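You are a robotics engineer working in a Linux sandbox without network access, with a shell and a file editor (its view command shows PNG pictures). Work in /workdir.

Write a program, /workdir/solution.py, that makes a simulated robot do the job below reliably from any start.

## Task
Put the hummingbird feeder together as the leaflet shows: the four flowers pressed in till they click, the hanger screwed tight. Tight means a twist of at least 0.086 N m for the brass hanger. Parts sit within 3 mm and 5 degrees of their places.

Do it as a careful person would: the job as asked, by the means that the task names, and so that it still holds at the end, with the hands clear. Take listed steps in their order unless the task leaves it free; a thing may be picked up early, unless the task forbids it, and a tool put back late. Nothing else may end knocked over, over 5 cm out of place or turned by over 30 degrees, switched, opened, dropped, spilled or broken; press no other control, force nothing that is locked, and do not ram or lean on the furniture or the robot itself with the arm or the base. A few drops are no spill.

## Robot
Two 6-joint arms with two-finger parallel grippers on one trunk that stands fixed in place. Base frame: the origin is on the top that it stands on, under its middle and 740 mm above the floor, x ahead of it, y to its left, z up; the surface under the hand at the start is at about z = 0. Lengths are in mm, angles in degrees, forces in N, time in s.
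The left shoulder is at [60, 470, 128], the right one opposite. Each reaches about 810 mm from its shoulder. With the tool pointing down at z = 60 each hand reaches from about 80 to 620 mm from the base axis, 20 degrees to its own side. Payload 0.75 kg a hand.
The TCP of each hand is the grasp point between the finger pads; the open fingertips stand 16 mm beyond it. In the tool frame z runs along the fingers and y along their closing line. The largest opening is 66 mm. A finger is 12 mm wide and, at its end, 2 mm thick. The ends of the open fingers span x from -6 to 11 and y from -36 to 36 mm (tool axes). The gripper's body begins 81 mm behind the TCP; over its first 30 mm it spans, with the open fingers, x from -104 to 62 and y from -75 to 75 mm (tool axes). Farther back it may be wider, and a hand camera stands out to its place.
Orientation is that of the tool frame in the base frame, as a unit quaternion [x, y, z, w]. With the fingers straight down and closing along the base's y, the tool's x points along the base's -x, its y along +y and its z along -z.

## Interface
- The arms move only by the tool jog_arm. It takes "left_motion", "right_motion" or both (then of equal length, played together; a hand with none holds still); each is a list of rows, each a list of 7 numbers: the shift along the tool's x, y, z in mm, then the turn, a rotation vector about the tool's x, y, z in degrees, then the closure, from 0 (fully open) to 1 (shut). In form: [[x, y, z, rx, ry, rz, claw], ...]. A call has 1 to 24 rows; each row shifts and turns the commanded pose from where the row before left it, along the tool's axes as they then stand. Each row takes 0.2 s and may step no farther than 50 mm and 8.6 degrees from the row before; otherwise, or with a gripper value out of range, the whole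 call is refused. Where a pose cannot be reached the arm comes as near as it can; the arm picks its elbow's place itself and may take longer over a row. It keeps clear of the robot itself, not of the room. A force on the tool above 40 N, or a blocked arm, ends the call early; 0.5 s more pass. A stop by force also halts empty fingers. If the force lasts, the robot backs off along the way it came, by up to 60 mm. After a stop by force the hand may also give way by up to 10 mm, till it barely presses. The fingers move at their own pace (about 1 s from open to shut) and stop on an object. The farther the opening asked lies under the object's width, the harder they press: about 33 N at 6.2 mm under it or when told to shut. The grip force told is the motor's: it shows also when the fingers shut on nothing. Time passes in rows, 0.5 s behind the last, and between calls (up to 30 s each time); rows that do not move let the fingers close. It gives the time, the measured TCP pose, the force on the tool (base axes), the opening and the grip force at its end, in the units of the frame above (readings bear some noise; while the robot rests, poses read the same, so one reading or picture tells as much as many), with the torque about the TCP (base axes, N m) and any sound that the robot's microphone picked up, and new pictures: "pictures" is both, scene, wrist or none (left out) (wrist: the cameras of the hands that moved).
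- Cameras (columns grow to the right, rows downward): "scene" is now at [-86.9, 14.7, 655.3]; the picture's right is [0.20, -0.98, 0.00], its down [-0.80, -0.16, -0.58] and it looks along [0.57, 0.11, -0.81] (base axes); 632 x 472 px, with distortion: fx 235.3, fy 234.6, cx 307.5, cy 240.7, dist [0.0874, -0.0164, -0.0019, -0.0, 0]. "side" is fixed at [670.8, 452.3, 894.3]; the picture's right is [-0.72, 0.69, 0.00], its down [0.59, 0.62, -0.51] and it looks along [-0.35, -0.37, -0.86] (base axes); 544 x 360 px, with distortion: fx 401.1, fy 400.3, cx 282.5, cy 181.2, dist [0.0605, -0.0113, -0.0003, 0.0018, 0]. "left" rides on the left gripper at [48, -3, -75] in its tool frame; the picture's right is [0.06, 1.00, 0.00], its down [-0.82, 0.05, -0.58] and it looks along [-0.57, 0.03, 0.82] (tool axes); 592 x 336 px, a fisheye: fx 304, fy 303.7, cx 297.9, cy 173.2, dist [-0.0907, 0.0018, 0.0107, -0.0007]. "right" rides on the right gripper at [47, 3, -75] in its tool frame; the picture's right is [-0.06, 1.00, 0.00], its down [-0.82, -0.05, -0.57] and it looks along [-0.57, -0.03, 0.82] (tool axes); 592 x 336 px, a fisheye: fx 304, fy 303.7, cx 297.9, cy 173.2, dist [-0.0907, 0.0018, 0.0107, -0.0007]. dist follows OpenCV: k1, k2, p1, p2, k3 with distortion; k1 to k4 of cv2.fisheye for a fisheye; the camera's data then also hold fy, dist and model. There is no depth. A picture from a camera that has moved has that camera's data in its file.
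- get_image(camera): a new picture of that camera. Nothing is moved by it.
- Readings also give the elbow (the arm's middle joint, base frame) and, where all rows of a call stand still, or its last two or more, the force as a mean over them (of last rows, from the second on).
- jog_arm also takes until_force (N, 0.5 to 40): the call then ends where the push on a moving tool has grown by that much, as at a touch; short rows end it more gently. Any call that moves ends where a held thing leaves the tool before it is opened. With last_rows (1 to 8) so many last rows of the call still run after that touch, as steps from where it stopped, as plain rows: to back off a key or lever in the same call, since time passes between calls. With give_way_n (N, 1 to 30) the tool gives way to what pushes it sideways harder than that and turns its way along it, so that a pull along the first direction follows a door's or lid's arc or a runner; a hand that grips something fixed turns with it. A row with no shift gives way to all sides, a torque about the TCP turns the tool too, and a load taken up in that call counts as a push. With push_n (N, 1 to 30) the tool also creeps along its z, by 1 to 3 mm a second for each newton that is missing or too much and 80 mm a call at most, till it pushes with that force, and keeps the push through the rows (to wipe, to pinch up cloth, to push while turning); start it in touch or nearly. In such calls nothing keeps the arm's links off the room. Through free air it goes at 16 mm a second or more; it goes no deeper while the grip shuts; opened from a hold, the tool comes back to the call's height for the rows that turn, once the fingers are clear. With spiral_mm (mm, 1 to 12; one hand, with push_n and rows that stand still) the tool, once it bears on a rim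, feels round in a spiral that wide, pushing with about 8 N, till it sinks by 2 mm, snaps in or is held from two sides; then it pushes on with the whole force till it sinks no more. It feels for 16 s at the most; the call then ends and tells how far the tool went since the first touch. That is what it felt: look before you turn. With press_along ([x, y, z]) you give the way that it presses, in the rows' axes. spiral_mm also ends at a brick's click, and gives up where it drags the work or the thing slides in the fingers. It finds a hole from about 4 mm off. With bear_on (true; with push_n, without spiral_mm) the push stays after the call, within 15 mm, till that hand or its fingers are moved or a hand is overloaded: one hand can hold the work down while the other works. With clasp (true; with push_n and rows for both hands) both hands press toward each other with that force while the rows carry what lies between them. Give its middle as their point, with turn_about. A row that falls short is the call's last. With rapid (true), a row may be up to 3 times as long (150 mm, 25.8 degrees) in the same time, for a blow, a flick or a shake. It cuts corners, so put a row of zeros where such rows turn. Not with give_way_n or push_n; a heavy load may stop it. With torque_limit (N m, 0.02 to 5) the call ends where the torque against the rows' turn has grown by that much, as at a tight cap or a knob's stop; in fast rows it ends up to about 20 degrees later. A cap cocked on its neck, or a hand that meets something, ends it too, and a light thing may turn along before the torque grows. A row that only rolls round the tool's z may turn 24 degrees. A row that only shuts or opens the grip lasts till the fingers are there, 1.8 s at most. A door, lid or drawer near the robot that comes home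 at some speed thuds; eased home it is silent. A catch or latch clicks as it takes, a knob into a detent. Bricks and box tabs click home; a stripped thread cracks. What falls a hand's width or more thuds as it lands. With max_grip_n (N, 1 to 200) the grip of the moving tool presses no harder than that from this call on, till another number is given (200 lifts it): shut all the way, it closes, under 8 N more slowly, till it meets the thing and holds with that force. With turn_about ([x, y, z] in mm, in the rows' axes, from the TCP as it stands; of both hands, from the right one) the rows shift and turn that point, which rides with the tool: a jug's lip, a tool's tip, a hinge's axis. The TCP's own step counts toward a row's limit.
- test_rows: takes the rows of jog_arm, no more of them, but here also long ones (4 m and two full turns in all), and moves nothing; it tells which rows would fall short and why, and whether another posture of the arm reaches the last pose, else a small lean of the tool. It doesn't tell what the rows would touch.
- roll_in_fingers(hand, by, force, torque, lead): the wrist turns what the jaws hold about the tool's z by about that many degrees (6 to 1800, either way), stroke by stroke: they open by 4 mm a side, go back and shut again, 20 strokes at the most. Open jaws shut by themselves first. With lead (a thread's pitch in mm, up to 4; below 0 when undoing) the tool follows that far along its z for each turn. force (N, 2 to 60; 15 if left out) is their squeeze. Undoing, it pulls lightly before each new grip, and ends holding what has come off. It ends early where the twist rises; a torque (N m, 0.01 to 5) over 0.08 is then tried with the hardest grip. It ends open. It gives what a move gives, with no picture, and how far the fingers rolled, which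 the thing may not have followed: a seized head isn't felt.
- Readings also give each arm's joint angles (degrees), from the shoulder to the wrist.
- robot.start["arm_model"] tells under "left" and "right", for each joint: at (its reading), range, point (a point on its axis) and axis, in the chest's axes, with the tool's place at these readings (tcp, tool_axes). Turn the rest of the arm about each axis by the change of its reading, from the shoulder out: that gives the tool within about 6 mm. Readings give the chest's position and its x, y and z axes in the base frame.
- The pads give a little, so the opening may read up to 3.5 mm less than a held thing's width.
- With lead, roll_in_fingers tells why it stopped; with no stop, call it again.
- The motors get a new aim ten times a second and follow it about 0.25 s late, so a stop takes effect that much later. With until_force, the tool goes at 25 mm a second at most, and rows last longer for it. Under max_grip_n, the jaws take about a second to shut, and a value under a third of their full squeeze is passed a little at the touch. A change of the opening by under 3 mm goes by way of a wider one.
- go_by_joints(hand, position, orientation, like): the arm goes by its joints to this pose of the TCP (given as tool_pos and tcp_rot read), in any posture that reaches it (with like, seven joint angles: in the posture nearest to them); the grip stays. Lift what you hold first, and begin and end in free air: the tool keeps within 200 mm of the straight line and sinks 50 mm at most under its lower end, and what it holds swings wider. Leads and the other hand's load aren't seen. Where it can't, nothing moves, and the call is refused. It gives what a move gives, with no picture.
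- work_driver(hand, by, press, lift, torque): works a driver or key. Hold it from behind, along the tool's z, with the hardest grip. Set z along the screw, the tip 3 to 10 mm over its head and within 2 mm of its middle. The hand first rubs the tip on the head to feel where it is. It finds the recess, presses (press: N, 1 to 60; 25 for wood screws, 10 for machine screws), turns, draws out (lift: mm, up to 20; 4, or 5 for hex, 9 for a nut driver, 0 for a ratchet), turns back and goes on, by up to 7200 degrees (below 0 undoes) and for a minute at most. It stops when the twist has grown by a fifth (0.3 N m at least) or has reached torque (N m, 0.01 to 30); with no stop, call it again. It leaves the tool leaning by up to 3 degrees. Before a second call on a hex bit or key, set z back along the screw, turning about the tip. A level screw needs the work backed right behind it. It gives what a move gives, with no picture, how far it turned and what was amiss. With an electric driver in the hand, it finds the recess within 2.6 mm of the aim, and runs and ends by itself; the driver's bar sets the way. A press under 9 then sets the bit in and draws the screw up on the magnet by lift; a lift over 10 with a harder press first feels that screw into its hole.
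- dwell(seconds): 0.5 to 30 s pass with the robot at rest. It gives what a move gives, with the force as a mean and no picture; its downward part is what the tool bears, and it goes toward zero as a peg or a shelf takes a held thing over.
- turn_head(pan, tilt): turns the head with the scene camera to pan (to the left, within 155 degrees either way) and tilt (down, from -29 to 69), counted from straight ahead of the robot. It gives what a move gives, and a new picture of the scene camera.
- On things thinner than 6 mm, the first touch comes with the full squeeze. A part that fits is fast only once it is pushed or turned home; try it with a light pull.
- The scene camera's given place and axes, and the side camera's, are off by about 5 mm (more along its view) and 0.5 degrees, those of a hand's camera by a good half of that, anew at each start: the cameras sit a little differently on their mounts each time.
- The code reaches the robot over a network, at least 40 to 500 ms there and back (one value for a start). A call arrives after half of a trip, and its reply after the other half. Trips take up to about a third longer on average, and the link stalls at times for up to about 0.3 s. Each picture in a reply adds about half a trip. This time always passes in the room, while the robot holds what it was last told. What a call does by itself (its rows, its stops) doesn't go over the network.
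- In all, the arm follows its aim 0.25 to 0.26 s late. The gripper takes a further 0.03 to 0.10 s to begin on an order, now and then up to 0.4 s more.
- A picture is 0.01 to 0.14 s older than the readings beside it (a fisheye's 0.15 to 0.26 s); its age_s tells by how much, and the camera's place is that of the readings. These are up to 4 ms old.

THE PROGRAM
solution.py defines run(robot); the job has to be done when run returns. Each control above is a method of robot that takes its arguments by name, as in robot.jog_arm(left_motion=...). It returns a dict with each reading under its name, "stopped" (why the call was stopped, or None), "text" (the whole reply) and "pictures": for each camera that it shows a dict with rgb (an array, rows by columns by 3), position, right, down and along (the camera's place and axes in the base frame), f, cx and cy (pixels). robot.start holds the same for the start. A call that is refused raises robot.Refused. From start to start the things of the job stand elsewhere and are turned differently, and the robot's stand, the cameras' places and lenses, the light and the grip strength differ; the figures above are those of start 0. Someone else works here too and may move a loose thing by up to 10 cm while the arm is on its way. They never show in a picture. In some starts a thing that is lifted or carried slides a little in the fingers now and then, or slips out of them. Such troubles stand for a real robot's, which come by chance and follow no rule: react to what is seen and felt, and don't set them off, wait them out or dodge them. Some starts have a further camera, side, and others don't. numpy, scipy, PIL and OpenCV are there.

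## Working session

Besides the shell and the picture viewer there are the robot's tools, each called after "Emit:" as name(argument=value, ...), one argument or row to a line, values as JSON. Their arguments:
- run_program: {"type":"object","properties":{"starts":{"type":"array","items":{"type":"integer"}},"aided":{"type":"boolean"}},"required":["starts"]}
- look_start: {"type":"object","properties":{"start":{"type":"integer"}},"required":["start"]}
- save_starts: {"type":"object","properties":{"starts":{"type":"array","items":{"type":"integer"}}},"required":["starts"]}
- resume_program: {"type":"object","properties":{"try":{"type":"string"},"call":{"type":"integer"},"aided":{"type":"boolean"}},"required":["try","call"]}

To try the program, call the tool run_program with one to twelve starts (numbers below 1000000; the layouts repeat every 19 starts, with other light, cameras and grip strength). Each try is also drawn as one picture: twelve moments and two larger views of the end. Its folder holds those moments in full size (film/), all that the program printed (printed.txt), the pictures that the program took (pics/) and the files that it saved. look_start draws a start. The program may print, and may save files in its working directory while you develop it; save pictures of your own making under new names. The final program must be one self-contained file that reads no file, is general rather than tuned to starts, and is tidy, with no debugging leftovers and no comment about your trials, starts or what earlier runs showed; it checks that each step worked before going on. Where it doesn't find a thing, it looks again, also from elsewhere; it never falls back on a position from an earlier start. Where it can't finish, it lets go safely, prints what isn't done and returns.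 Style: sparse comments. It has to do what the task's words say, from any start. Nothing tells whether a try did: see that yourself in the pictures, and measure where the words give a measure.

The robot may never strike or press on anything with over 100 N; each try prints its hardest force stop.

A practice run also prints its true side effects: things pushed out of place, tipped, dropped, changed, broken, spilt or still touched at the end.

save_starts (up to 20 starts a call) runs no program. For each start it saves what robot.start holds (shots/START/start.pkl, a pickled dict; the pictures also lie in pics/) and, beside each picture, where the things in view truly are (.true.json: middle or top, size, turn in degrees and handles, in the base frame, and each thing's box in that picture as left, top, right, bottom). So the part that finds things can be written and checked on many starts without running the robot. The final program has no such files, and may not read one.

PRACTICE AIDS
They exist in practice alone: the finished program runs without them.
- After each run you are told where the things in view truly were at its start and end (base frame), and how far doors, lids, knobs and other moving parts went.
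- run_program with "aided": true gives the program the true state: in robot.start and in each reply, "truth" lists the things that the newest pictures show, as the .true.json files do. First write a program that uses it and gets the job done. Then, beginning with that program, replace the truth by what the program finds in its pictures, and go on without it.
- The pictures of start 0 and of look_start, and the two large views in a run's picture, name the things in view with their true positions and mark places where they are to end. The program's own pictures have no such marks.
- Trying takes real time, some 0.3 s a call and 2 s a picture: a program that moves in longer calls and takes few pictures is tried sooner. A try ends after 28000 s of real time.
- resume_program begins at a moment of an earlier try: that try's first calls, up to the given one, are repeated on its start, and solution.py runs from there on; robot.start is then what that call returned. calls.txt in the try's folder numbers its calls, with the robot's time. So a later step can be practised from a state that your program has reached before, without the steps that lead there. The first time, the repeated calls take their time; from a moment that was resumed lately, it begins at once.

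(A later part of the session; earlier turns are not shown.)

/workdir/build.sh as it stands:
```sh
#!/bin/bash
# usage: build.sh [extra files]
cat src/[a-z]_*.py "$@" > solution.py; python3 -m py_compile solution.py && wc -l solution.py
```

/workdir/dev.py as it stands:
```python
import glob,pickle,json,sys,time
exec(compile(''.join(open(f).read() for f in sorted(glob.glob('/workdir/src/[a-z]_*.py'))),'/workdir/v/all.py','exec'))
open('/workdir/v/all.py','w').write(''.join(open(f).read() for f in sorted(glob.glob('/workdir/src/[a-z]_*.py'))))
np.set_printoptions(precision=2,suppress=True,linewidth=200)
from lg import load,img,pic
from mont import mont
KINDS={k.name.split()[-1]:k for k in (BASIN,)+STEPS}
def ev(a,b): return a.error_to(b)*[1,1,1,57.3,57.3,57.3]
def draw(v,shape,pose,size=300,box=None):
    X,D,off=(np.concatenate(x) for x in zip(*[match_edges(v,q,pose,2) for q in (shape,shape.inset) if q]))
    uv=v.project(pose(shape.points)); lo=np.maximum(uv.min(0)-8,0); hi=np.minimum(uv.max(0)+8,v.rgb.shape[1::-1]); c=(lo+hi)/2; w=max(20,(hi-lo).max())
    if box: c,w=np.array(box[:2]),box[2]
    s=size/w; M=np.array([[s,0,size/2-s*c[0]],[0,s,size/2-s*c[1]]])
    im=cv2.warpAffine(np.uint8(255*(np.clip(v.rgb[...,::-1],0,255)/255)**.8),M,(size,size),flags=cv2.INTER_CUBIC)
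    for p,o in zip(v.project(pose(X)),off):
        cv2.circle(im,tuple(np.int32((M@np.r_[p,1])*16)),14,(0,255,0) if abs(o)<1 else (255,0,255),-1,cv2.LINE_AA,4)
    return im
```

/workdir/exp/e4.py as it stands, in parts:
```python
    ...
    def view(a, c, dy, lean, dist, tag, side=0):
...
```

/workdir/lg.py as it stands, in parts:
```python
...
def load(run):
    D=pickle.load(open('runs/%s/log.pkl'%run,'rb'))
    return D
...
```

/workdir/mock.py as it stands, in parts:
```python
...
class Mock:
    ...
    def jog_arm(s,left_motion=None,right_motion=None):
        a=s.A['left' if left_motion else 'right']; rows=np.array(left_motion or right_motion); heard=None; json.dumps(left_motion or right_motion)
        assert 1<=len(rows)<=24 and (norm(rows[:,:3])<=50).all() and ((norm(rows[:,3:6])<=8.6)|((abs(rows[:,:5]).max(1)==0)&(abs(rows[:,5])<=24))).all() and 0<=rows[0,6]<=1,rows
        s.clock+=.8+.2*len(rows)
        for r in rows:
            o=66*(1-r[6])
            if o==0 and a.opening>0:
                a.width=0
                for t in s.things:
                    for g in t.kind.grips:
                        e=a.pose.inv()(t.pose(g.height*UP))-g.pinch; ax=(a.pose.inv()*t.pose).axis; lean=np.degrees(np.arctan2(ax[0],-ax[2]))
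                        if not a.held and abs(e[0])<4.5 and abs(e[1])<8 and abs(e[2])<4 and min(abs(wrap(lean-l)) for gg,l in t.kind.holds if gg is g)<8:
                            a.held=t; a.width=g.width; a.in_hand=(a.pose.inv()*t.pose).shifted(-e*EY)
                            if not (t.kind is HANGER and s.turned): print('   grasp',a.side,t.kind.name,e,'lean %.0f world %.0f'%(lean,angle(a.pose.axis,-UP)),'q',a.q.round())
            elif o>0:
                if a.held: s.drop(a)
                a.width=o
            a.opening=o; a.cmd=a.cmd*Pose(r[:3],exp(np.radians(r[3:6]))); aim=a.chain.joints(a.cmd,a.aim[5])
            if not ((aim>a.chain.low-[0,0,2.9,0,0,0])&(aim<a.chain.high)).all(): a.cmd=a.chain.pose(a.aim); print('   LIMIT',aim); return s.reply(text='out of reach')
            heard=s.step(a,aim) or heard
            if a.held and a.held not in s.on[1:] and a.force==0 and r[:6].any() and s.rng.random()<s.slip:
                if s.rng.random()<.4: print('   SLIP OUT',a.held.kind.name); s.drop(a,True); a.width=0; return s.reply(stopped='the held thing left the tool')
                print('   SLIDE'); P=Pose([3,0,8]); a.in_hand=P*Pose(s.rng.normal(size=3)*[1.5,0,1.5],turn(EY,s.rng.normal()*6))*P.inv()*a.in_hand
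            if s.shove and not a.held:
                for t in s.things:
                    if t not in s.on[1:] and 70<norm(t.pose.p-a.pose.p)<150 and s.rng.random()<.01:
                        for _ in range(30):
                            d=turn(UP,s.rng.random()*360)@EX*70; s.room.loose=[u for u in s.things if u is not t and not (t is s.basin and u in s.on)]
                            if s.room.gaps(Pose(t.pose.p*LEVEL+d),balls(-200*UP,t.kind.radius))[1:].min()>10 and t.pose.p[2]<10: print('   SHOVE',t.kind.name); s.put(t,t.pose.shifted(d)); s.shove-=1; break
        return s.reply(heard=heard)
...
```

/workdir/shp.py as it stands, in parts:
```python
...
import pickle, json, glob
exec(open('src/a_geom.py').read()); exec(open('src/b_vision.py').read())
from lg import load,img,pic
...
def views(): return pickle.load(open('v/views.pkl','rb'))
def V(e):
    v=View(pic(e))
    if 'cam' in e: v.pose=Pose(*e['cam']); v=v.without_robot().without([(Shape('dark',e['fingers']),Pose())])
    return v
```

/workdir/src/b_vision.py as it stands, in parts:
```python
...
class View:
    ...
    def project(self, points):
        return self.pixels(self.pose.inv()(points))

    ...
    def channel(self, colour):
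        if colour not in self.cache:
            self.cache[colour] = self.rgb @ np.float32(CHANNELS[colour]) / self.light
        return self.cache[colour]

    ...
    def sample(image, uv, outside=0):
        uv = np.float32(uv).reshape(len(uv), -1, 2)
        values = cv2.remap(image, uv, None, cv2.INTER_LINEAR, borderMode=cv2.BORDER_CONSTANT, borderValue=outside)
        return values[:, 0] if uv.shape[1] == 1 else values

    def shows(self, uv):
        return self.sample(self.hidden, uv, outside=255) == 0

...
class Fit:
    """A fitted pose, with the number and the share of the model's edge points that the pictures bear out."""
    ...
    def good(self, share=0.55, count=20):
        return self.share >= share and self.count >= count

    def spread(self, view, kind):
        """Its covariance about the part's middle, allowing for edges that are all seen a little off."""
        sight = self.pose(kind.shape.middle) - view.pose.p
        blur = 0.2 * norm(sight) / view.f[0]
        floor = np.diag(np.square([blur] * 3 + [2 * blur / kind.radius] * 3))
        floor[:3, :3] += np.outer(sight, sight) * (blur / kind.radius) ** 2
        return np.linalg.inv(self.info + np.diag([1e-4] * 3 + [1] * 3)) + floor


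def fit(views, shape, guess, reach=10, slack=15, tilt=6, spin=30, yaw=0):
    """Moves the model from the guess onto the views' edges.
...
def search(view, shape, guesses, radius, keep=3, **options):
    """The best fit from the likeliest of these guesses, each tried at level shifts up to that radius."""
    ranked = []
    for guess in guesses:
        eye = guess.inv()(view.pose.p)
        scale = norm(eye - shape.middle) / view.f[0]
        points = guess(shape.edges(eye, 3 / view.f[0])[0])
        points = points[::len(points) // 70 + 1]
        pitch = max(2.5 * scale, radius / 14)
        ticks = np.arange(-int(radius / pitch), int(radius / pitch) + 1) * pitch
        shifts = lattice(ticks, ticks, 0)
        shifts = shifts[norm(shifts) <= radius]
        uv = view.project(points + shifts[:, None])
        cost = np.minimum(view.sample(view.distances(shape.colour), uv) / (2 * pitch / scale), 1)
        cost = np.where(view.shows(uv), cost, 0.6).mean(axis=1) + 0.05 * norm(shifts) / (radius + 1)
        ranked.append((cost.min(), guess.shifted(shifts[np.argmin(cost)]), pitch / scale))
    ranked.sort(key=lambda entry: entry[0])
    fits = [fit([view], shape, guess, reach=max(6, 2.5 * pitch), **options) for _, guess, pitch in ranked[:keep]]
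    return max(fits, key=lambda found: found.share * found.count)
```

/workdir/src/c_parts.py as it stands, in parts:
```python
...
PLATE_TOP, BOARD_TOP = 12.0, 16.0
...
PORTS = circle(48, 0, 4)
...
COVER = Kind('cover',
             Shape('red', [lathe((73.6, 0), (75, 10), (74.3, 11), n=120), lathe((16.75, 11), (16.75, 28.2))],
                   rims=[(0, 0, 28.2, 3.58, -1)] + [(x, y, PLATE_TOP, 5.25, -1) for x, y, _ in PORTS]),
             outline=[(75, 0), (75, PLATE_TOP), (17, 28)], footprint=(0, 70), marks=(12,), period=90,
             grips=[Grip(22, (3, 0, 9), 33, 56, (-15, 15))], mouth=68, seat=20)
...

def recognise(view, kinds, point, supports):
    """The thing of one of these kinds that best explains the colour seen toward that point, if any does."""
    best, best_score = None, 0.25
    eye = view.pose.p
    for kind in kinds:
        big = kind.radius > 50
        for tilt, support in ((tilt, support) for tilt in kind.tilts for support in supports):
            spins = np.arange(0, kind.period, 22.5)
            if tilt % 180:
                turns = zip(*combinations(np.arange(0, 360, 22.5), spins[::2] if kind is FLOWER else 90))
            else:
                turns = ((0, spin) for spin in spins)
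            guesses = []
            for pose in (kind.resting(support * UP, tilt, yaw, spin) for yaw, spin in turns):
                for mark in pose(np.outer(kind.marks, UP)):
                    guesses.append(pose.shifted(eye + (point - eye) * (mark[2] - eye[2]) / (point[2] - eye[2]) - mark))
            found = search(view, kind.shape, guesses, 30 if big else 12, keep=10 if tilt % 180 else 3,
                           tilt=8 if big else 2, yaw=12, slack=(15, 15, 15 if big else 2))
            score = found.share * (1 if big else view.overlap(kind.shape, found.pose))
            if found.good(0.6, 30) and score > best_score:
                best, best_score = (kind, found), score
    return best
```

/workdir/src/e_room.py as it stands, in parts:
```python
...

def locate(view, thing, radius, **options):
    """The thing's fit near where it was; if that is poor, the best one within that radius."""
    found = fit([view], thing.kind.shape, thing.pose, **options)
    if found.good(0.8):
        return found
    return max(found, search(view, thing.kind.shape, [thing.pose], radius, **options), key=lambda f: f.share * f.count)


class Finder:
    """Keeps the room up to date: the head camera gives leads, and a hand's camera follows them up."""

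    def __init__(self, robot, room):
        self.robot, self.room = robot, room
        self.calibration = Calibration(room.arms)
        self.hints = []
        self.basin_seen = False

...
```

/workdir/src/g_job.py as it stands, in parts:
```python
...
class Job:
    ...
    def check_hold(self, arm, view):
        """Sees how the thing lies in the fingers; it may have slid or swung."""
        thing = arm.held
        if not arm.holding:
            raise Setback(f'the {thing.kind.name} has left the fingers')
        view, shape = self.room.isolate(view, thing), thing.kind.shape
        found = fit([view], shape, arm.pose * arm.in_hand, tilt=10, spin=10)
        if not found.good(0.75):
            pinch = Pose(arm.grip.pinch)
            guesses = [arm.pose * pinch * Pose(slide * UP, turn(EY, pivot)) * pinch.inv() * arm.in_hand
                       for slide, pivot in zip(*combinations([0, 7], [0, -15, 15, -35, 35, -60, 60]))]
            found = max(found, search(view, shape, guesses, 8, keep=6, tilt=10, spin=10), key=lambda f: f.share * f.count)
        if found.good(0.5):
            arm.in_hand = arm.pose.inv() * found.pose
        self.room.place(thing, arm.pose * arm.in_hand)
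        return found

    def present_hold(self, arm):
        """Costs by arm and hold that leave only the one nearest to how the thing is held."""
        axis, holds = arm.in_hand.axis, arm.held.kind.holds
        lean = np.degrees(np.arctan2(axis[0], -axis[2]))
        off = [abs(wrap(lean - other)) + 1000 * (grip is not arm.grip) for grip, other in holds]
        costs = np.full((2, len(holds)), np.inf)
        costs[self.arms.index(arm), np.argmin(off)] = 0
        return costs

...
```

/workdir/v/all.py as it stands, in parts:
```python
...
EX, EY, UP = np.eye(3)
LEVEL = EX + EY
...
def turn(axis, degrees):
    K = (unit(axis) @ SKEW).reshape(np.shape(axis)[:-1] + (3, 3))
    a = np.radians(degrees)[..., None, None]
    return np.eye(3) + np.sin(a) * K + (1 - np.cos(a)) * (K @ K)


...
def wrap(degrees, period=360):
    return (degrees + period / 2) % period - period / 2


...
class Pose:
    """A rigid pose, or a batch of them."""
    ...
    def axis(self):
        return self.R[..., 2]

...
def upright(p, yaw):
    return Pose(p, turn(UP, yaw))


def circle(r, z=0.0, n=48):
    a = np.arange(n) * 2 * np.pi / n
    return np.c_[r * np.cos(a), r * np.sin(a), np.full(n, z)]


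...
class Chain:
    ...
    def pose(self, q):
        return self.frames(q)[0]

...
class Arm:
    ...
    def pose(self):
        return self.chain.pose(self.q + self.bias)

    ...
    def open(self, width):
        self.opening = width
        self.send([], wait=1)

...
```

```bash
cd /workdir; python3 - <<'E'
p='src/g_job.py'; s=open(p).read()
s=s.replace("np.arctan2(axis[0], -axis[2])","np.arctan2(-axis[0], -axis[2])")
open(p,'w').write(s)
p='mock.py'; s=open(p).read()
s=s.replace("np.arctan2(ax[0],-ax[2])","np.arctan2(-ax[0],-ax[2])")
open(p,'w').write(s)
p='src/c_parts.py'; s=open(p).read()
s=s.replace('''def recognise(view''','''def onto_ports(view, found):
    """The cover's fit, turned onto its ports if they show clearly somewhere else."""
    spins = np.arange(-45, 45, 1.5)
    centres = (found.pose * Pose(R=turn(UP, spins)))(PORTS + PLATE_TOP * UP).reshape(-1, 1, 3)
    inside, outside = (view.project(centres + circle(r, n=12) @ found.pose.R.T) for r in (3.5, 7))
    step = np.clip(view.sample(view.channel('red'), outside) - view.sample(view.channel('red'), inside), -0.1, 0.1)
    clarity = (step * view.shows(inside) * view.shows(outside)).reshape(len(spins), -1).sum(axis=1)
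    if clarity.max() < 0.5 + 1.3 * clarity[abs(spins) < 2].max():
        return found
    return fit([view], COVER.shape, found.pose * upright([0, 0, 0], spins[np.argmax(clarity)]), reach=4)


def locate(view, thing, radius, **options):
    """The thing's fit near where it was; if that is poor, the best one within that radius."""
    found = fit([view], thing.kind.shape, thing.pose, **options)
    if not found.good(0.8):
        found = max(found, search(view, thing.kind.shape, [thing.pose], radius, **options), key=Fit.merit)
    return onto_ports(view, found) if thing.kind is COVER else found


def recognise(view''')
s=s.replace("best, best_score = (kind, found), score","best, best_score = (kind, onto_ports(view, found) if kind is COVER else found), score")
open(p,'w').write(s)
p='src/e_room.py'; s=open(p).read()
a=s.index("def locate("); b=s.index("class Finder")
s=s[:a]+s[b:]
open(p,'w').write(s)
p='src/b_vision.py'; s=open(p).read()
s=s.replace("""    def spread(self""","""    def merit(self):
        return self.share * self.count

    def spread(self""").replace("key=lambda found: found.share * found.count","key=Fit.merit")
open(p,'w').write(s)
p='src/g_job.py'; s=open(p).read()
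s=s.replace("key=lambda f: f.share * f.count","key=Fit.merit")
open(p,'w').write(s)
E
cat > t15.py <<'E'
from dev import *
import shp
E=pickle.load(open('v/views.pkl','rb'))
for e in E:
    if e['tag']!='cover' or not e['run'].startswith('012'): continue
    v=shp.V(e); t=[t for t in e['truth'] if 'cover' in t['name']][0]; f=fit([v],COVER.shape,upright(np.array(t['centre'])*LEVEL,t['yaw']),reach=24)
    out=[]
    for d in (0,3,6,20,40):
        g=onto_ports(v,Fit(f.pose*upright([0,0,0],d))); out.append(wrap(g.pose.yaw-f.pose.yaw,90))
    print(e['run'],'%.2f'%f.share,np.array(out))
E
python3 t15.py
export OMP_NUM_THREADS=1; (timeout 500 python3 mock.py 0 0 2 4 > v/m1.txt 2>&1 &  timeout 500 python3 mock.py 0 0 6 0 10 > v/m2.txt 2>&1; wait); cat v/m1.txt v/m2.txt | grep -v Fitted | uniq -c
```

```text
012_start19 0.98 [ 0.    3.    6.    0.01 -0.01]
012_start21 0.95 [ 0.    3.    6.   -0.01 -0.  ]
012_start22 0.88 [ 0.    3.    6.    0.02 -0.01]
012_start23 0.86 [ 0.  3.  6. -0.  0.]
012_start24 0.96 [ 0.    3.    6.   -0.   -0.01]
012_start26 0.89 [ 0.  3.  6. -0.  0.]
012_start29 0.96 [0.   3.   6.   0.01 0.02]
012_start31 0.97 [ 0.    3.    6.   -0.05 -0.05]
012_start32 0.95 [ 0.    3.    6.   -0.06 -0.  ]
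012_start34 0.94 [ 0.  3.  6. -0. -0.]
012_start35 0.93 [0.   3.   6.   0.03 0.01]
012_start37 0.89 [ 0.    3.    6.   -0.02  0.  ]
      1 == start 2
      1    grasp left basin [-0.06  1.19  0.31] lean 0 world 0 q [-49.  36.  67.   6.  75.   0.]
      1    put basin tilt 0 low -0.0 [220.41  29.14   0.  ]
      1    grasp left cover [0.29 1.75 1.45] lean 0 world 0 q [  2.  11. 116.   6.  50.  -2.]
      1    grasp right flower [-0.46 -1.77  1.6 ] lean -0 world 0 q [ 69.  20. 103.   0.  57. -12.]
      1    grasp left basin [0.33 1.2  0.79] lean 0 world 0 q [-70.  27.  83.   6.  68.   2.]
      1    put basin tilt 1 low -0.0 [218.97   9.92   0.  ]
      1    grasp right flower [-0.08 -1.56  1.89] lean 140 world 40 q [ 77.  10. 133. -45.  59. -40.]
      1    put flower tilt 99 low -0.0 [430.61  79.85   0.  ]
      1    grasp left flower [-1.04  1.3   1.42] lean -40 world 34 q [-36.  31.  93. -36.  40.  79.]
      1    TOUCH 118 left cover -8.4 [270.84  23.11  50.9 ] flower
      1    TOUCH 120 left cover -3.4 [272.87  28.62  43.48] None
      1    grasp right flower [-0.5  -1.47  1.24] lean 5 world 5 q [40. 45. 58. -1. 71. 15.]
      1    TOUCH 133 right partner -12.8 [211.    59.93  69.25] flower
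      1    TOUCH 135 right partner -12.4 [210.31  58.49  72.73] flower
      1    TOUCH 140 right partner -11.1 [210.37  58.81  68.01] flower
      1    TOUCH 145 right partner -10.8 [209.87  59.31  67.77] flower
      1    TOUCH 150 right partner -3.7 [206.33  59.86  53.76] flower
      1    grasp right flower [ 0.71 -1.29  2.29] lean 0 world 0 q [ 34.  -8. 141.   0.  47.  15.]
      1    TOUCH 199 right cover -2.4 [170.5   13.54  60.44] flower
      2 Setback: the flower does not go in
      1    put flower tilt 0 low -0.0 [ 188.77 -283.28    0.  ]
      1    grasp right flower [-0.2  -1.5   1.95] lean 0 world 0 q [ 56.  -9. 142.   0.  47.  14.]
      1    TOUCH 343 right partner -3.1 [175.17  -1.59  62.3 ] flower
      1    TOUCH 345 right partner -2.6 [175.31  -1.52  54.44] flower
      1    TOUCH 350 left partner -4.8 [177.64 128.63 127.63] None
      1    grasp left ant guard cup [-0.15  1.99  1.1 ] lean 0 world 0 q [-31.  14. 114.   6.  50.  -0.]
      1    grasp right hanger [ 0.15 -1.87  2.9 ] lean 0 world 0 q [ 30.  12. 104.   0.  64. -19.]
      1 ine 65, in wrapper
      1   File "/workdir/v/all.py", line 1455, in let_go
      1     arm.open(max(arm.grip.opening, min(arm.width + 10, OPENING) * (arm.opening == 0)))
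      1     ~~~~~~~~^^^^^^^^^^^^^^^^^^^^^^^^^^^^^^^^^^^^^^^^^^^^^^^^^^^^^^^^^^^^^^^^^^^^^^^^^^
      1   File "<string>", line 65, in wrapper
      1   File "/workdir/v/all.py", line 779, in open
      1     self.send([], wait=1)
      1     ~~~~~~~~~^^^^^^^^^^^^
      1   File "<string>", line 113, in send
      1   File "/workdir/v/all.py", line 714, in send
      1     reply = self.robot.jog_arm(**{self.side + '_motion': rows[first:first + 24]})
      1   File "<string>", line 14, in call
      1 TimeoutError: clock
      1 
      1 == end 2 on 8 turned 1630 clock 1100 calls 492 pics 351 real 71 bias err 0.18
      1 == start 4
      1    grasp left basin [-1.1   0.76 -1.85] lean 5 world 5 q [-53.  37.  65.  -2.  75.   2.]
      1    put basin tilt 1 low -0.0 [218.69   2.85   0.  ]
      1    grasp left cover [-0.66  0.2  -2.13] lean 0 world 0 q [-28.  11. 116.  -2.  55.   2.]
      1    grasp right flower [-1.43 -0.57 -0.21] lean -0 world 0 q [ 65.   9. 120.  -6.  55.   1.]
      1    grasp right flower [-0.56 -1.34  0.08] lean -0 world 0 q [ 66.  -1. 133.  -5.  52.   0.]
      1    grasp right flower [-0.7  -0.78  0.46] lean -0 world 0 q [38. 37. 73. -6. 73.  3.]
      1    grasp right flower [-0.73 -0.82 -0.  ] lean -0 world 0 q [13. 25. 95. -6. 64.  4.]
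      1    grasp left ant guard cup [-0.12  0.27 -1.4 ] lean 0 world 0 q [-62.   2. 129.  -2.  50.  -3.]
      1    grasp right hanger [ 0.51 -1.6  -1.06] lean -48 world 48 q [ -24.   10.  141.   49.   64. -149.]
      1    TOUCH 169 right table -11.6 [ 319.45 -430.68   17.92] hanger
      1    TOUCH 170 right table -5.1 [ 319.34 -430.64   24.39] hanger
      1    put hanger tilt 1 low -0.0 [ 186.77 -297.12    0.  ]
      1    grasp right hanger [-0.87 -0.95  0.18] lean -0 world 0 q [ 54. -18. 143.  -5.  59.   7.]
      1 The feeder is put together.
      1 == end 4 on 8 turned 1631 clock 693 calls 307 pics 133 real 33 bias err 0.7
      1 == start 6
      1    grasp right basin [ 0.41  1.64 -1.94] lean -0 world 0 q [ 49.  35.  69.  -3.  74. -44.]
      1    put basin tilt 1 low 0.0 [223.67   6.78   0.  ]
      1    grasp left cover [1.16 2.15 0.41] lean 0 world 0 q [-47.  26.  91.   0.  61.  44.]
      2 Setback: the cover does not go in
      1    put cover tilt 0 low 0.0 [335.39 339.     0.  ]
      1    grasp left cover [0.89 1.35 0.69] lean -0 world 0 q [-26.   3. 128.   0.  49. -57.]
      1    grasp right flower [-0.37  2.24 -1.06] lean 0 world 0 q [ 66.  13. 114.  -3.  51. -24.]
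      1    grasp right flower [ 0.1   2.66 -0.66] lean 0 world 0 q [ 54.   9. 119.  -3.  50. -44.]
      1    grasp right flower [ 0.27  1.71 -1.27] lean -5 world 5 q [  29.   17.  107.   -6.   50. -150.]
      1    grasp right flower [-0.7   2.36 -0.81] lean -0 world 0 q [ 15.  23.  98.  -3.  57. 123.]
      1    grasp left ant guard cup [1.31 1.89 1.33] lean 0 world 0 q [-73.   3. 128.   0.  47.  -4.]
      1    grasp right hanger [-0.6   2.34  1.17] lean -0 world 0 q [ 49. -16. 140.  -3.  53.  65.]
      1 The feeder is put together.
      1 == end 6 on 8 turned 1655 clock 1006 calls 452 pics 289 real 56 bias err 0.49
      1 == start 0
      1    grasp left basin [ 0.89  2.42 -0.47] lean 20 world 20 q [-56.  47.  48.  17.  75. -61.]
      1    put basin tilt 1 low 0.0 [366.65 -56.92   0.  ]
      1    grasp left cover [ 1.22  1.83 -0.96] lean 15 world 15 q [-20.  27.  91.  11.  51. -45.]
      1    grasp right flower [-0.29 -0.08  0.26] lean -0 world 0 q [ 69.  40.  68.   2.  74. -71.]
      1    TOUCH 64 left partner -6.3 [225.96 -65.35 206.95] None
      1    TOUCH 77 left partner -10.0 [226.95 -65.96 201.19] None
      1    grasp right basin [ 1.16  0.7  -0.32] lean 0 world 0 q [56. 36. 67.  2. 78. -6.]
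      1    put basin tilt 0 low -0.0 [218.12   0.12   0.  ]
      1    grasp right flower [0.12 1.   0.49] lean 0 world 0 q [ 51.  -2. 135.   2.  49.   1.]
      1    grasp right flower [1.17 1.09 0.48] lean -20 world 20 q [  47.   34.   82.  -17.   54. -122.]
      1    grasp right flower [0.72 1.89 0.25] lean -25 world 25 q [  37.   23.  103.  -22.   37. -128.]
      1    TOUCH 154 right cover -8.4 [176.73  12.03  50.81] flower
      1    TOUCH 155 right cover -8.4 [176.65  12.18  50.83] flower
      1 Setback: the flower does not sit right
      1    grasp right flower [0.54 2.3  0.59] lean 0 world 0 q [ 79.  33.  76.   2.  72. -44.]
      1    TOUCH 171 right partner -4.1 [211.05  54.79  71.5 ] flower
      1    TOUCH 175 right partner -18.1 [222.38  67.16  68.51] flower
      1 Setback: the flower is not to be seen
      1    TOUCH 187 right flower -3.6 [230.23  43.1   60.29] flower
      1    TOUCH 188 right partner -4.1 [227.94  49.21  53.07] flower
      1    TOUCH 195 right flower -4.1 [227.76  45.04  59.21] flower
      1    TOUCH 200 right flower -3.7 [234.74  39.11  61.83] flower
      1    TOUCH 206 right flower -2.0 [234.63  46.31  53.03] flower
      1    put flower tilt 9 low 23.5 [234.2  45.3   0. ]
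      1 Setback: the flower does not sit right
      1 Setback: the flower is not where it was
      1    grasp left flower [ 1.79  2.59 -0.12] lean 0 world 0 q [-68.  38.  66.  -0.  77.  86.]
      1    TOUCH 227 left flower -3.2 [252.76  33.82  69.26] flower
      1 Setback: the flower is not to be seen
      1    TOUCH 230 left flower -5.2 [226.13  41.79  68.35] flower
      1    TOUCH 236 left flower -6.5 [225.53  42.06  65.68] flower
      1 Setback: the flower is not to be seen
      1    TOUCH 240 left flower -7.8 [225.79  41.13  60.3 ] flower
      1    TOUCH 245 left flower -12.1 [234.12  49.83  52.37] flower
      1    TOUCH 249 left cover -7.3 [247.75  70.67  52.94] flower
      1    TOUCH 250 left flower -12.1 [233.87  50.29  52.34] flower
      1    put flower tilt 1 low 24.5 [237.44  49.97   0.  ]
      1 Setback: the flower is not where it was
      1    grasp left flower [-2.02 -2.8  -0.37] lean 0 world 0 q [-68.  25.  86.  -0.  69.  21.]
      1    TOUCH 279 left flower -6.7 [236.39  44.7   52.13] flower
      1    TOUCH 280 left flower -7.5 [230.53  45.63  52.13] flower
      1 Setback: the flower is not to be seen
      1    TOUCH 285 left flower -12.0 [231.53  44.14  52.03] flower
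      1    TOUCH 285 left partner -12.7 [234.16  38.46  50.79] flower
      1    TOUCH 285 left cover -12.9 [233.69  40.84  41.63] flower
      1    TOUCH 285 left basin -16.7 [228.1   54.32  38.48] flower
      2 Setback: the left arm cannot reach
      1 Setback: no clear way for the left arm
      1 Not done: flower, ant guard cup, hanger
      1 == end 0 on 6 turned 0 clock 786 calls 287 pics 198 real 59 bias err 0.31
      1 == start 10
      1    grasp left basin [2.29 1.63 0.94] lean 15 world 15 q [-47.  15. 103.   2.  48.  -9.]
      1    put basin tilt 0 low -0.0 [ 169.16 -128.35    0.  ]
      1    grasp left cover [0.69 1.54 0.73] lean 15 world 15 q [-13.  -3. 137.  17.  37. -57.]
      1    grasp right flower [-1.42  1.6  -1.07] lean -36 world 38 q [  45.   24.  110.   57.   44. -102.]
      1    TOUCH 61 right board -2.5 [296.24 -76.7   19.8 ] flower
      2 Setback: the left hand has no room to look
      1    TOUCH 80 right cover -4.6 [ 220.14 -144.57   43.05] None
      1    grasp right flower [-0.23  0.39 -0.12] lean 0 world 0 q [64. 33. 81.  3. 66. -6.]
      1    grasp right basin [-0.79  1.5  -1.16] lean -0 world 0 q [ 72.   8. 112.   3.  60.   1.]
      1    put basin tilt 1 low 0.0 [221.     7.45   0.  ]
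      1    grasp right flower [-1.11  1.32 -1.42] lean 15 world 15 q [47. 51. 49.  1. 65. 10.]
      1    grasp right flower [-1.07  0.9  -0.77] lean -0 world 0 q [32. 31. 84.  3. 65. 28.]
      2 Setback: the flower does not go in
      1    put flower tilt 0 low 0.0 [ 189.18 -183.75    0.  ]
      1    grasp right flower [-0.86  0.97 -0.37] lean -5 world 5 q [ 67.   8. 122.   0.  55. -21.]
      1 Setback: the flower does not sit right
      1    grasp right flower [-0.54  1.83 -1.72] lean 0 world 0 q [ 77.  34.  75.   3.  72. 126.]
      1 Setback: the flower does not go in
      1    TOUCH 408 right partner -3.3 [176.83  21.84  50.73] flower
      1    TOUCH 410 right partner -8.0 [179.39  20.37  59.02] None
      1    grasp left ant guard cup [1.81 2.14 0.73] lean 0 world 0 q [-81.  15. 113.  -1.  53. -39.]
      1    grasp right hanger [-1.06  0.22  0.67] lean -0 world 0 q [ 45.  -4. 129.   3.  55.  88.]
      1 ^^^^^^^^^^^^^^^^^^^^^^^^^^^^^^^^^^
      1   File "<string>", line 65, in wrapper
      1   File "/workdir/v/all.py", line 1394, in close_on
      1     arm.settle(self.retarget(arm, thing, hand), 1.3)
      1                ~~~~~~~~~~~~~^^^^^^^^^^^^^^^^^^
      1   File "/workdir/v/all.py", line 1379, in retarget
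      1     view = self.room.isolate(arm.look(), thing)
      1                              ~~~~~~~~^^
      1   File "/workdir/v/all.py", line 790, in look
      1     view = View(self.robot.get_image(camera=self.side)['pictures'][self.side])
      1                 ~~~~~~~~~~~~~~~~~~~~^^^^^^^^^^^^^^^^^^
      1   File "<string>", line 14, in call
      1 TimeoutError: clock
      1 
      1 == end 10 on 8 turned 299 clock 1101 calls 463 pics 403 real 78 bias err 0.4
```

```bash
cd /workdir; ./build.sh exp/logger.py
```

```text
1750 solution.py
```

Emit:
run_program(
  starts=[39,42,44,45],
  aided=true,
)

```text
start 39: the program ran to its end; ended at 23 s after 14 calls; force stops 0; side effects: none; picture: runs/013_start39/film.png
truly, at the start (base frame, mm): feeder basin middle [351.0, 80.0, 39.0], turned -38.0 degrees; feeder cover middle [306.0, 442.0, 14.0], turned -125.0 degrees; ant guard cup middle [132.0, 141.0, 11.0], turned 136.0 degrees; brass hanger middle [245.0, -99.0, 42.0], turned -54.0 degrees; feeder flower middle [479.0, -273.0, 12.0], turned 165.0 degrees; feeder flower middle [534.0, -28.0, 12.0], turned -167.0 degrees; feeder flower middle [241.0, -183.0, 12.0], turned -17.0 degrees; feeder flower middle [500.0, -217.0, 12.0], turned 159.0 degrees; drying board middle [370.0, -180.0, 14.0], turned -90.0 degrees; feeder leaflet middle [641.0, 309.0, 133.0], turned -86.0 degrees
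truly, at the end (base frame, mm): feeder basin middle [351.0, 80.0, 39.0], turned -38.0 degrees; feeder cover middle [306.0, 442.0, 14.0], turned -125.0 degrees; ant guard cup middle [132.0, 141.0, 11.0], turned 136.0 degrees; brass hanger middle [245.0, -99.0, 42.0], turned -54.0 degrees; feeder flower middle [479.0, -273.0, 12.0], turned 165.0 degrees; feeder flower middle [534.0, -28.0, 12.0], turned -167.0 degrees; feeder flower middle [241.0, -183.0, 12.0], turned -17.0 degrees; feeder flower middle [500.0, -217.0, 12.0], turned 159.0 degrees; drying board middle [370.0, -180.0, 14.0], turned -90.0 degrees
Setback: no clear way for the left arm
Setback: no clear way for the left arm
Setback: no clear way for the left arm
Setback: no clear way for the left arm
Setback: no clear way for the left arm
Setback: no clear way for the left arm
Setback: no clear way for the left arm
Setback: no clear way for the left arm
Setback: no clear way for the left arm
Not done: cover, flower, flower, flower, flower, ant guard cup, hanger

start 42: the program ran to its end; ended at 182 s after 124 calls; force stops 0; side effects: none; picture: runs/013_start42/film.png
truly, at the start (base frame, mm): feeder basin middle [379.0, 40.0, 39.0], turned -40.0 degrees; feeder cover middle [366.0, 303.0, 14.0], turned -106.0 degrees; ant guard cup middle [195.0, 213.0, 11.0], turned -179.0 degrees; brass hanger middle [321.0, -431.0, 7.0], turned -8.0 degrees; feeder flower middle [200.0, -162.0, 12.0], turned 3.0 degrees; feeder flower middle [488.0, -372.0, 12.0], turned -152.0 degrees; feeder flower middle [174.0, -216.0, 12.0], turned -8.0 degrees; feeder flower middle [458.0, -152.0, 12.0], turned 34.0 degrees; drying board middle [351.0, -271.0, 14.0], turned -89.0 degrees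; feeder leaflet middle [709.0, 126.0, 133.0], turned -89.0 degrees
truly, at the end (base frame, mm): feeder basin middle [221.0, 5.0, 39.0], turned -62.0 degrees; feeder cover middle [221.0, 5.0, 34.0], turned -153.0 degrees; ant guard cup middle [195.0, 213.0, 11.0], turned -179.0 degrees; brass hanger middle [321.0, -431.0, 7.0], turned -8.0 degrees; feeder flower middle [178.0, -17.0, 35.0], turned 0.0 degrees; feeder flower middle [488.0, -372.0, 12.0], turned -152.0 degrees; feeder flower middle [174.0, -216.0, 12.0], turned -8.0 degrees; feeder flower middle [458.0, -152.0, 12.0], turned 34.0 degrees; drying board middle [351.0, -271.0, 14.0], turned -89.0 degrees
Fitted the cover, 1.0 mm from its place.
Fitted the flower, 0.4 mm from its place.
Setback: no clear way for the left arm
Setback: no clear way for the left arm
Setback: no clear way for the left arm
Setback: no clear way for the left arm
Setback: no clear way for the left arm
Setback: no clear way for the left arm
Setback: no clear way for the left arm
Setback: no clear way for the left arm
Setback: no clear way for the left arm
Not done: flower, flower, flower, ant guard cup, hanger

start 44: the program ran to its end; ended at 191 s after 143 calls; force stops 0; side effects: none; picture: runs/013_start44/film.png
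truly, at the start (base frame, mm): feeder basin middle [402.0, -95.0, 39.0], turned 88.0 degrees; feeder cover middle [380.0, 143.0, 14.0], turned 132.0 degrees; ant guard cup middle [154.0, 179.0, 11.0], turned 168.0 degrees; brass hanger middle [209.0, -300.0, 42.0], turned 160.0 degrees; feeder flower middle [211.0, -140.0, 12.0], turned 142.0 degrees; feeder flower middle [481.0, -364.0, 12.0], turned -77.0 degrees; feeder flower middle [262.0, -198.0, 12.0], turned -69.0 degrees; feeder flower middle [428.0, -288.0, 12.0], turned -46.0 degrees; drying board middle [320.0, -330.0, 14.0], turned -90.0 degrees; feeder leaflet middle [618.0, -67.0, 133.0], turned -92.0 degrees
truly, at the end (base frame, mm): feeder basin middle [219.0, 7.0, 39.0], turned 75.0 degrees; feeder cover middle [220.0, 7.0, 34.0], turned 134.0 degrees; ant guard cup middle [154.0, 179.0, 11.0], turned 168.0 degrees; brass hanger middle [209.0, -300.0, 42.0], turned 160.0 degrees; feeder flower middle [186.0, -27.0, 35.0], turned 135.0 degrees; feeder flower middle [481.0, -364.0, 12.0], turned -77.0 degrees; feeder flower middle [262.0, -198.0, 12.0], turned -69.0 degrees; feeder flower middle [428.0, -288.0, 12.0], turned -46.0 degrees; drying board middle [320.0, -330.0, 14.0], turned -90.0 degrees; feeder leaflet middle [618.0, -67.0, 133.0], turned -92.0 degrees
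Fitted the cover, 2.0 mm from its place.
Fitted the flower, 0.6 mm from its place.
Setback: no clear way for the left arm
Setback: no clear way for the left arm
Setback: no clear way for the left arm
Setback: no clear way for the left arm
Setback: no clear way for the left arm
Setback: no clear way for the left arm
Setback: no clear way for the left arm
Setback: no clear way for the left arm
Setback: no clear way for the left arm
Not done: flower, flower, flower, ant guard cup, hanger

start 45: the program ran to its end; ended at 288 s after 251 calls; force stops 0; side effects: none; picture: runs/013_start45/film.png
truly, at the start (base frame, mm): feeder basin middle [218.0, 49.0, 39.0], turned -102.0 degrees; feeder cover middle [316.0, 280.0, 14.0], turned -101.0 degrees; ant guard cup middle [143.0, 259.0, 11.0], turned 160.0 degrees; brass hanger middle [237.0, -204.0, 58.0], turned 92.0 degrees; feeder flower middle [547.0, -119.0, 12.0], turned 24.0 degrees; feeder flower middle [409.0, -61.0, 12.0], turned 84.0 degrees; feeder flower middle [240.0, -125.0, 12.0], turned 91.0 degrees; feeder flower middle [384.0, 0.0, 12.0], turned 168.0 degrees; drying board middle [283.0, -272.0, 14.0], turned -90.0 degrees; feeder leaflet middle [584.0, 268.0, 133.0], turned -86.0 degrees
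truly, at the end (base frame, mm): feeder basin middle [223.0, 7.0, 39.0], turned -105.0 degrees; feeder cover middle [224.0, 6.0, 34.0], turned -106.0 degrees; ant guard cup middle [143.0, 259.0, 11.0], turned 160.0 degrees; brass hanger middle [237.0, -204.0, 58.0], turned 92.0 degrees; feeder flower middle [547.0, -119.0, 12.0], turned 24.0 degrees; feeder flower middle [409.0, -61.0, 12.0], turned 84.0 degrees; feeder flower middle [237.0, 53.0, 35.0], turned -105.0 degrees; feeder flower middle [384.0, 0.0, 12.0], turned 168.0 degrees; feeder leaflet middle [584.0, 268.0, 133.0], turned -86.0 degrees; drying board middle [283.0, -272.0, 14.0], turned -90.0 degrees
Fitted the cover, 1.8 mm from its place.
Fitted the flower, 0.8 mm from its place.
Setback: no clear way for the left arm
Setback: no clear way for the left arm
Setback: no clear way for the left arm
Setback: no clear way for the left arm
Setback: no clear way for the left arm
Setback: no clear way for the left arm
Setback: no clear way for the left arm
Setback: no clear way for the left arm
Setback: no clear way for the left arm
Not done: flower, flower, flower, ant guard cup, hanger
```

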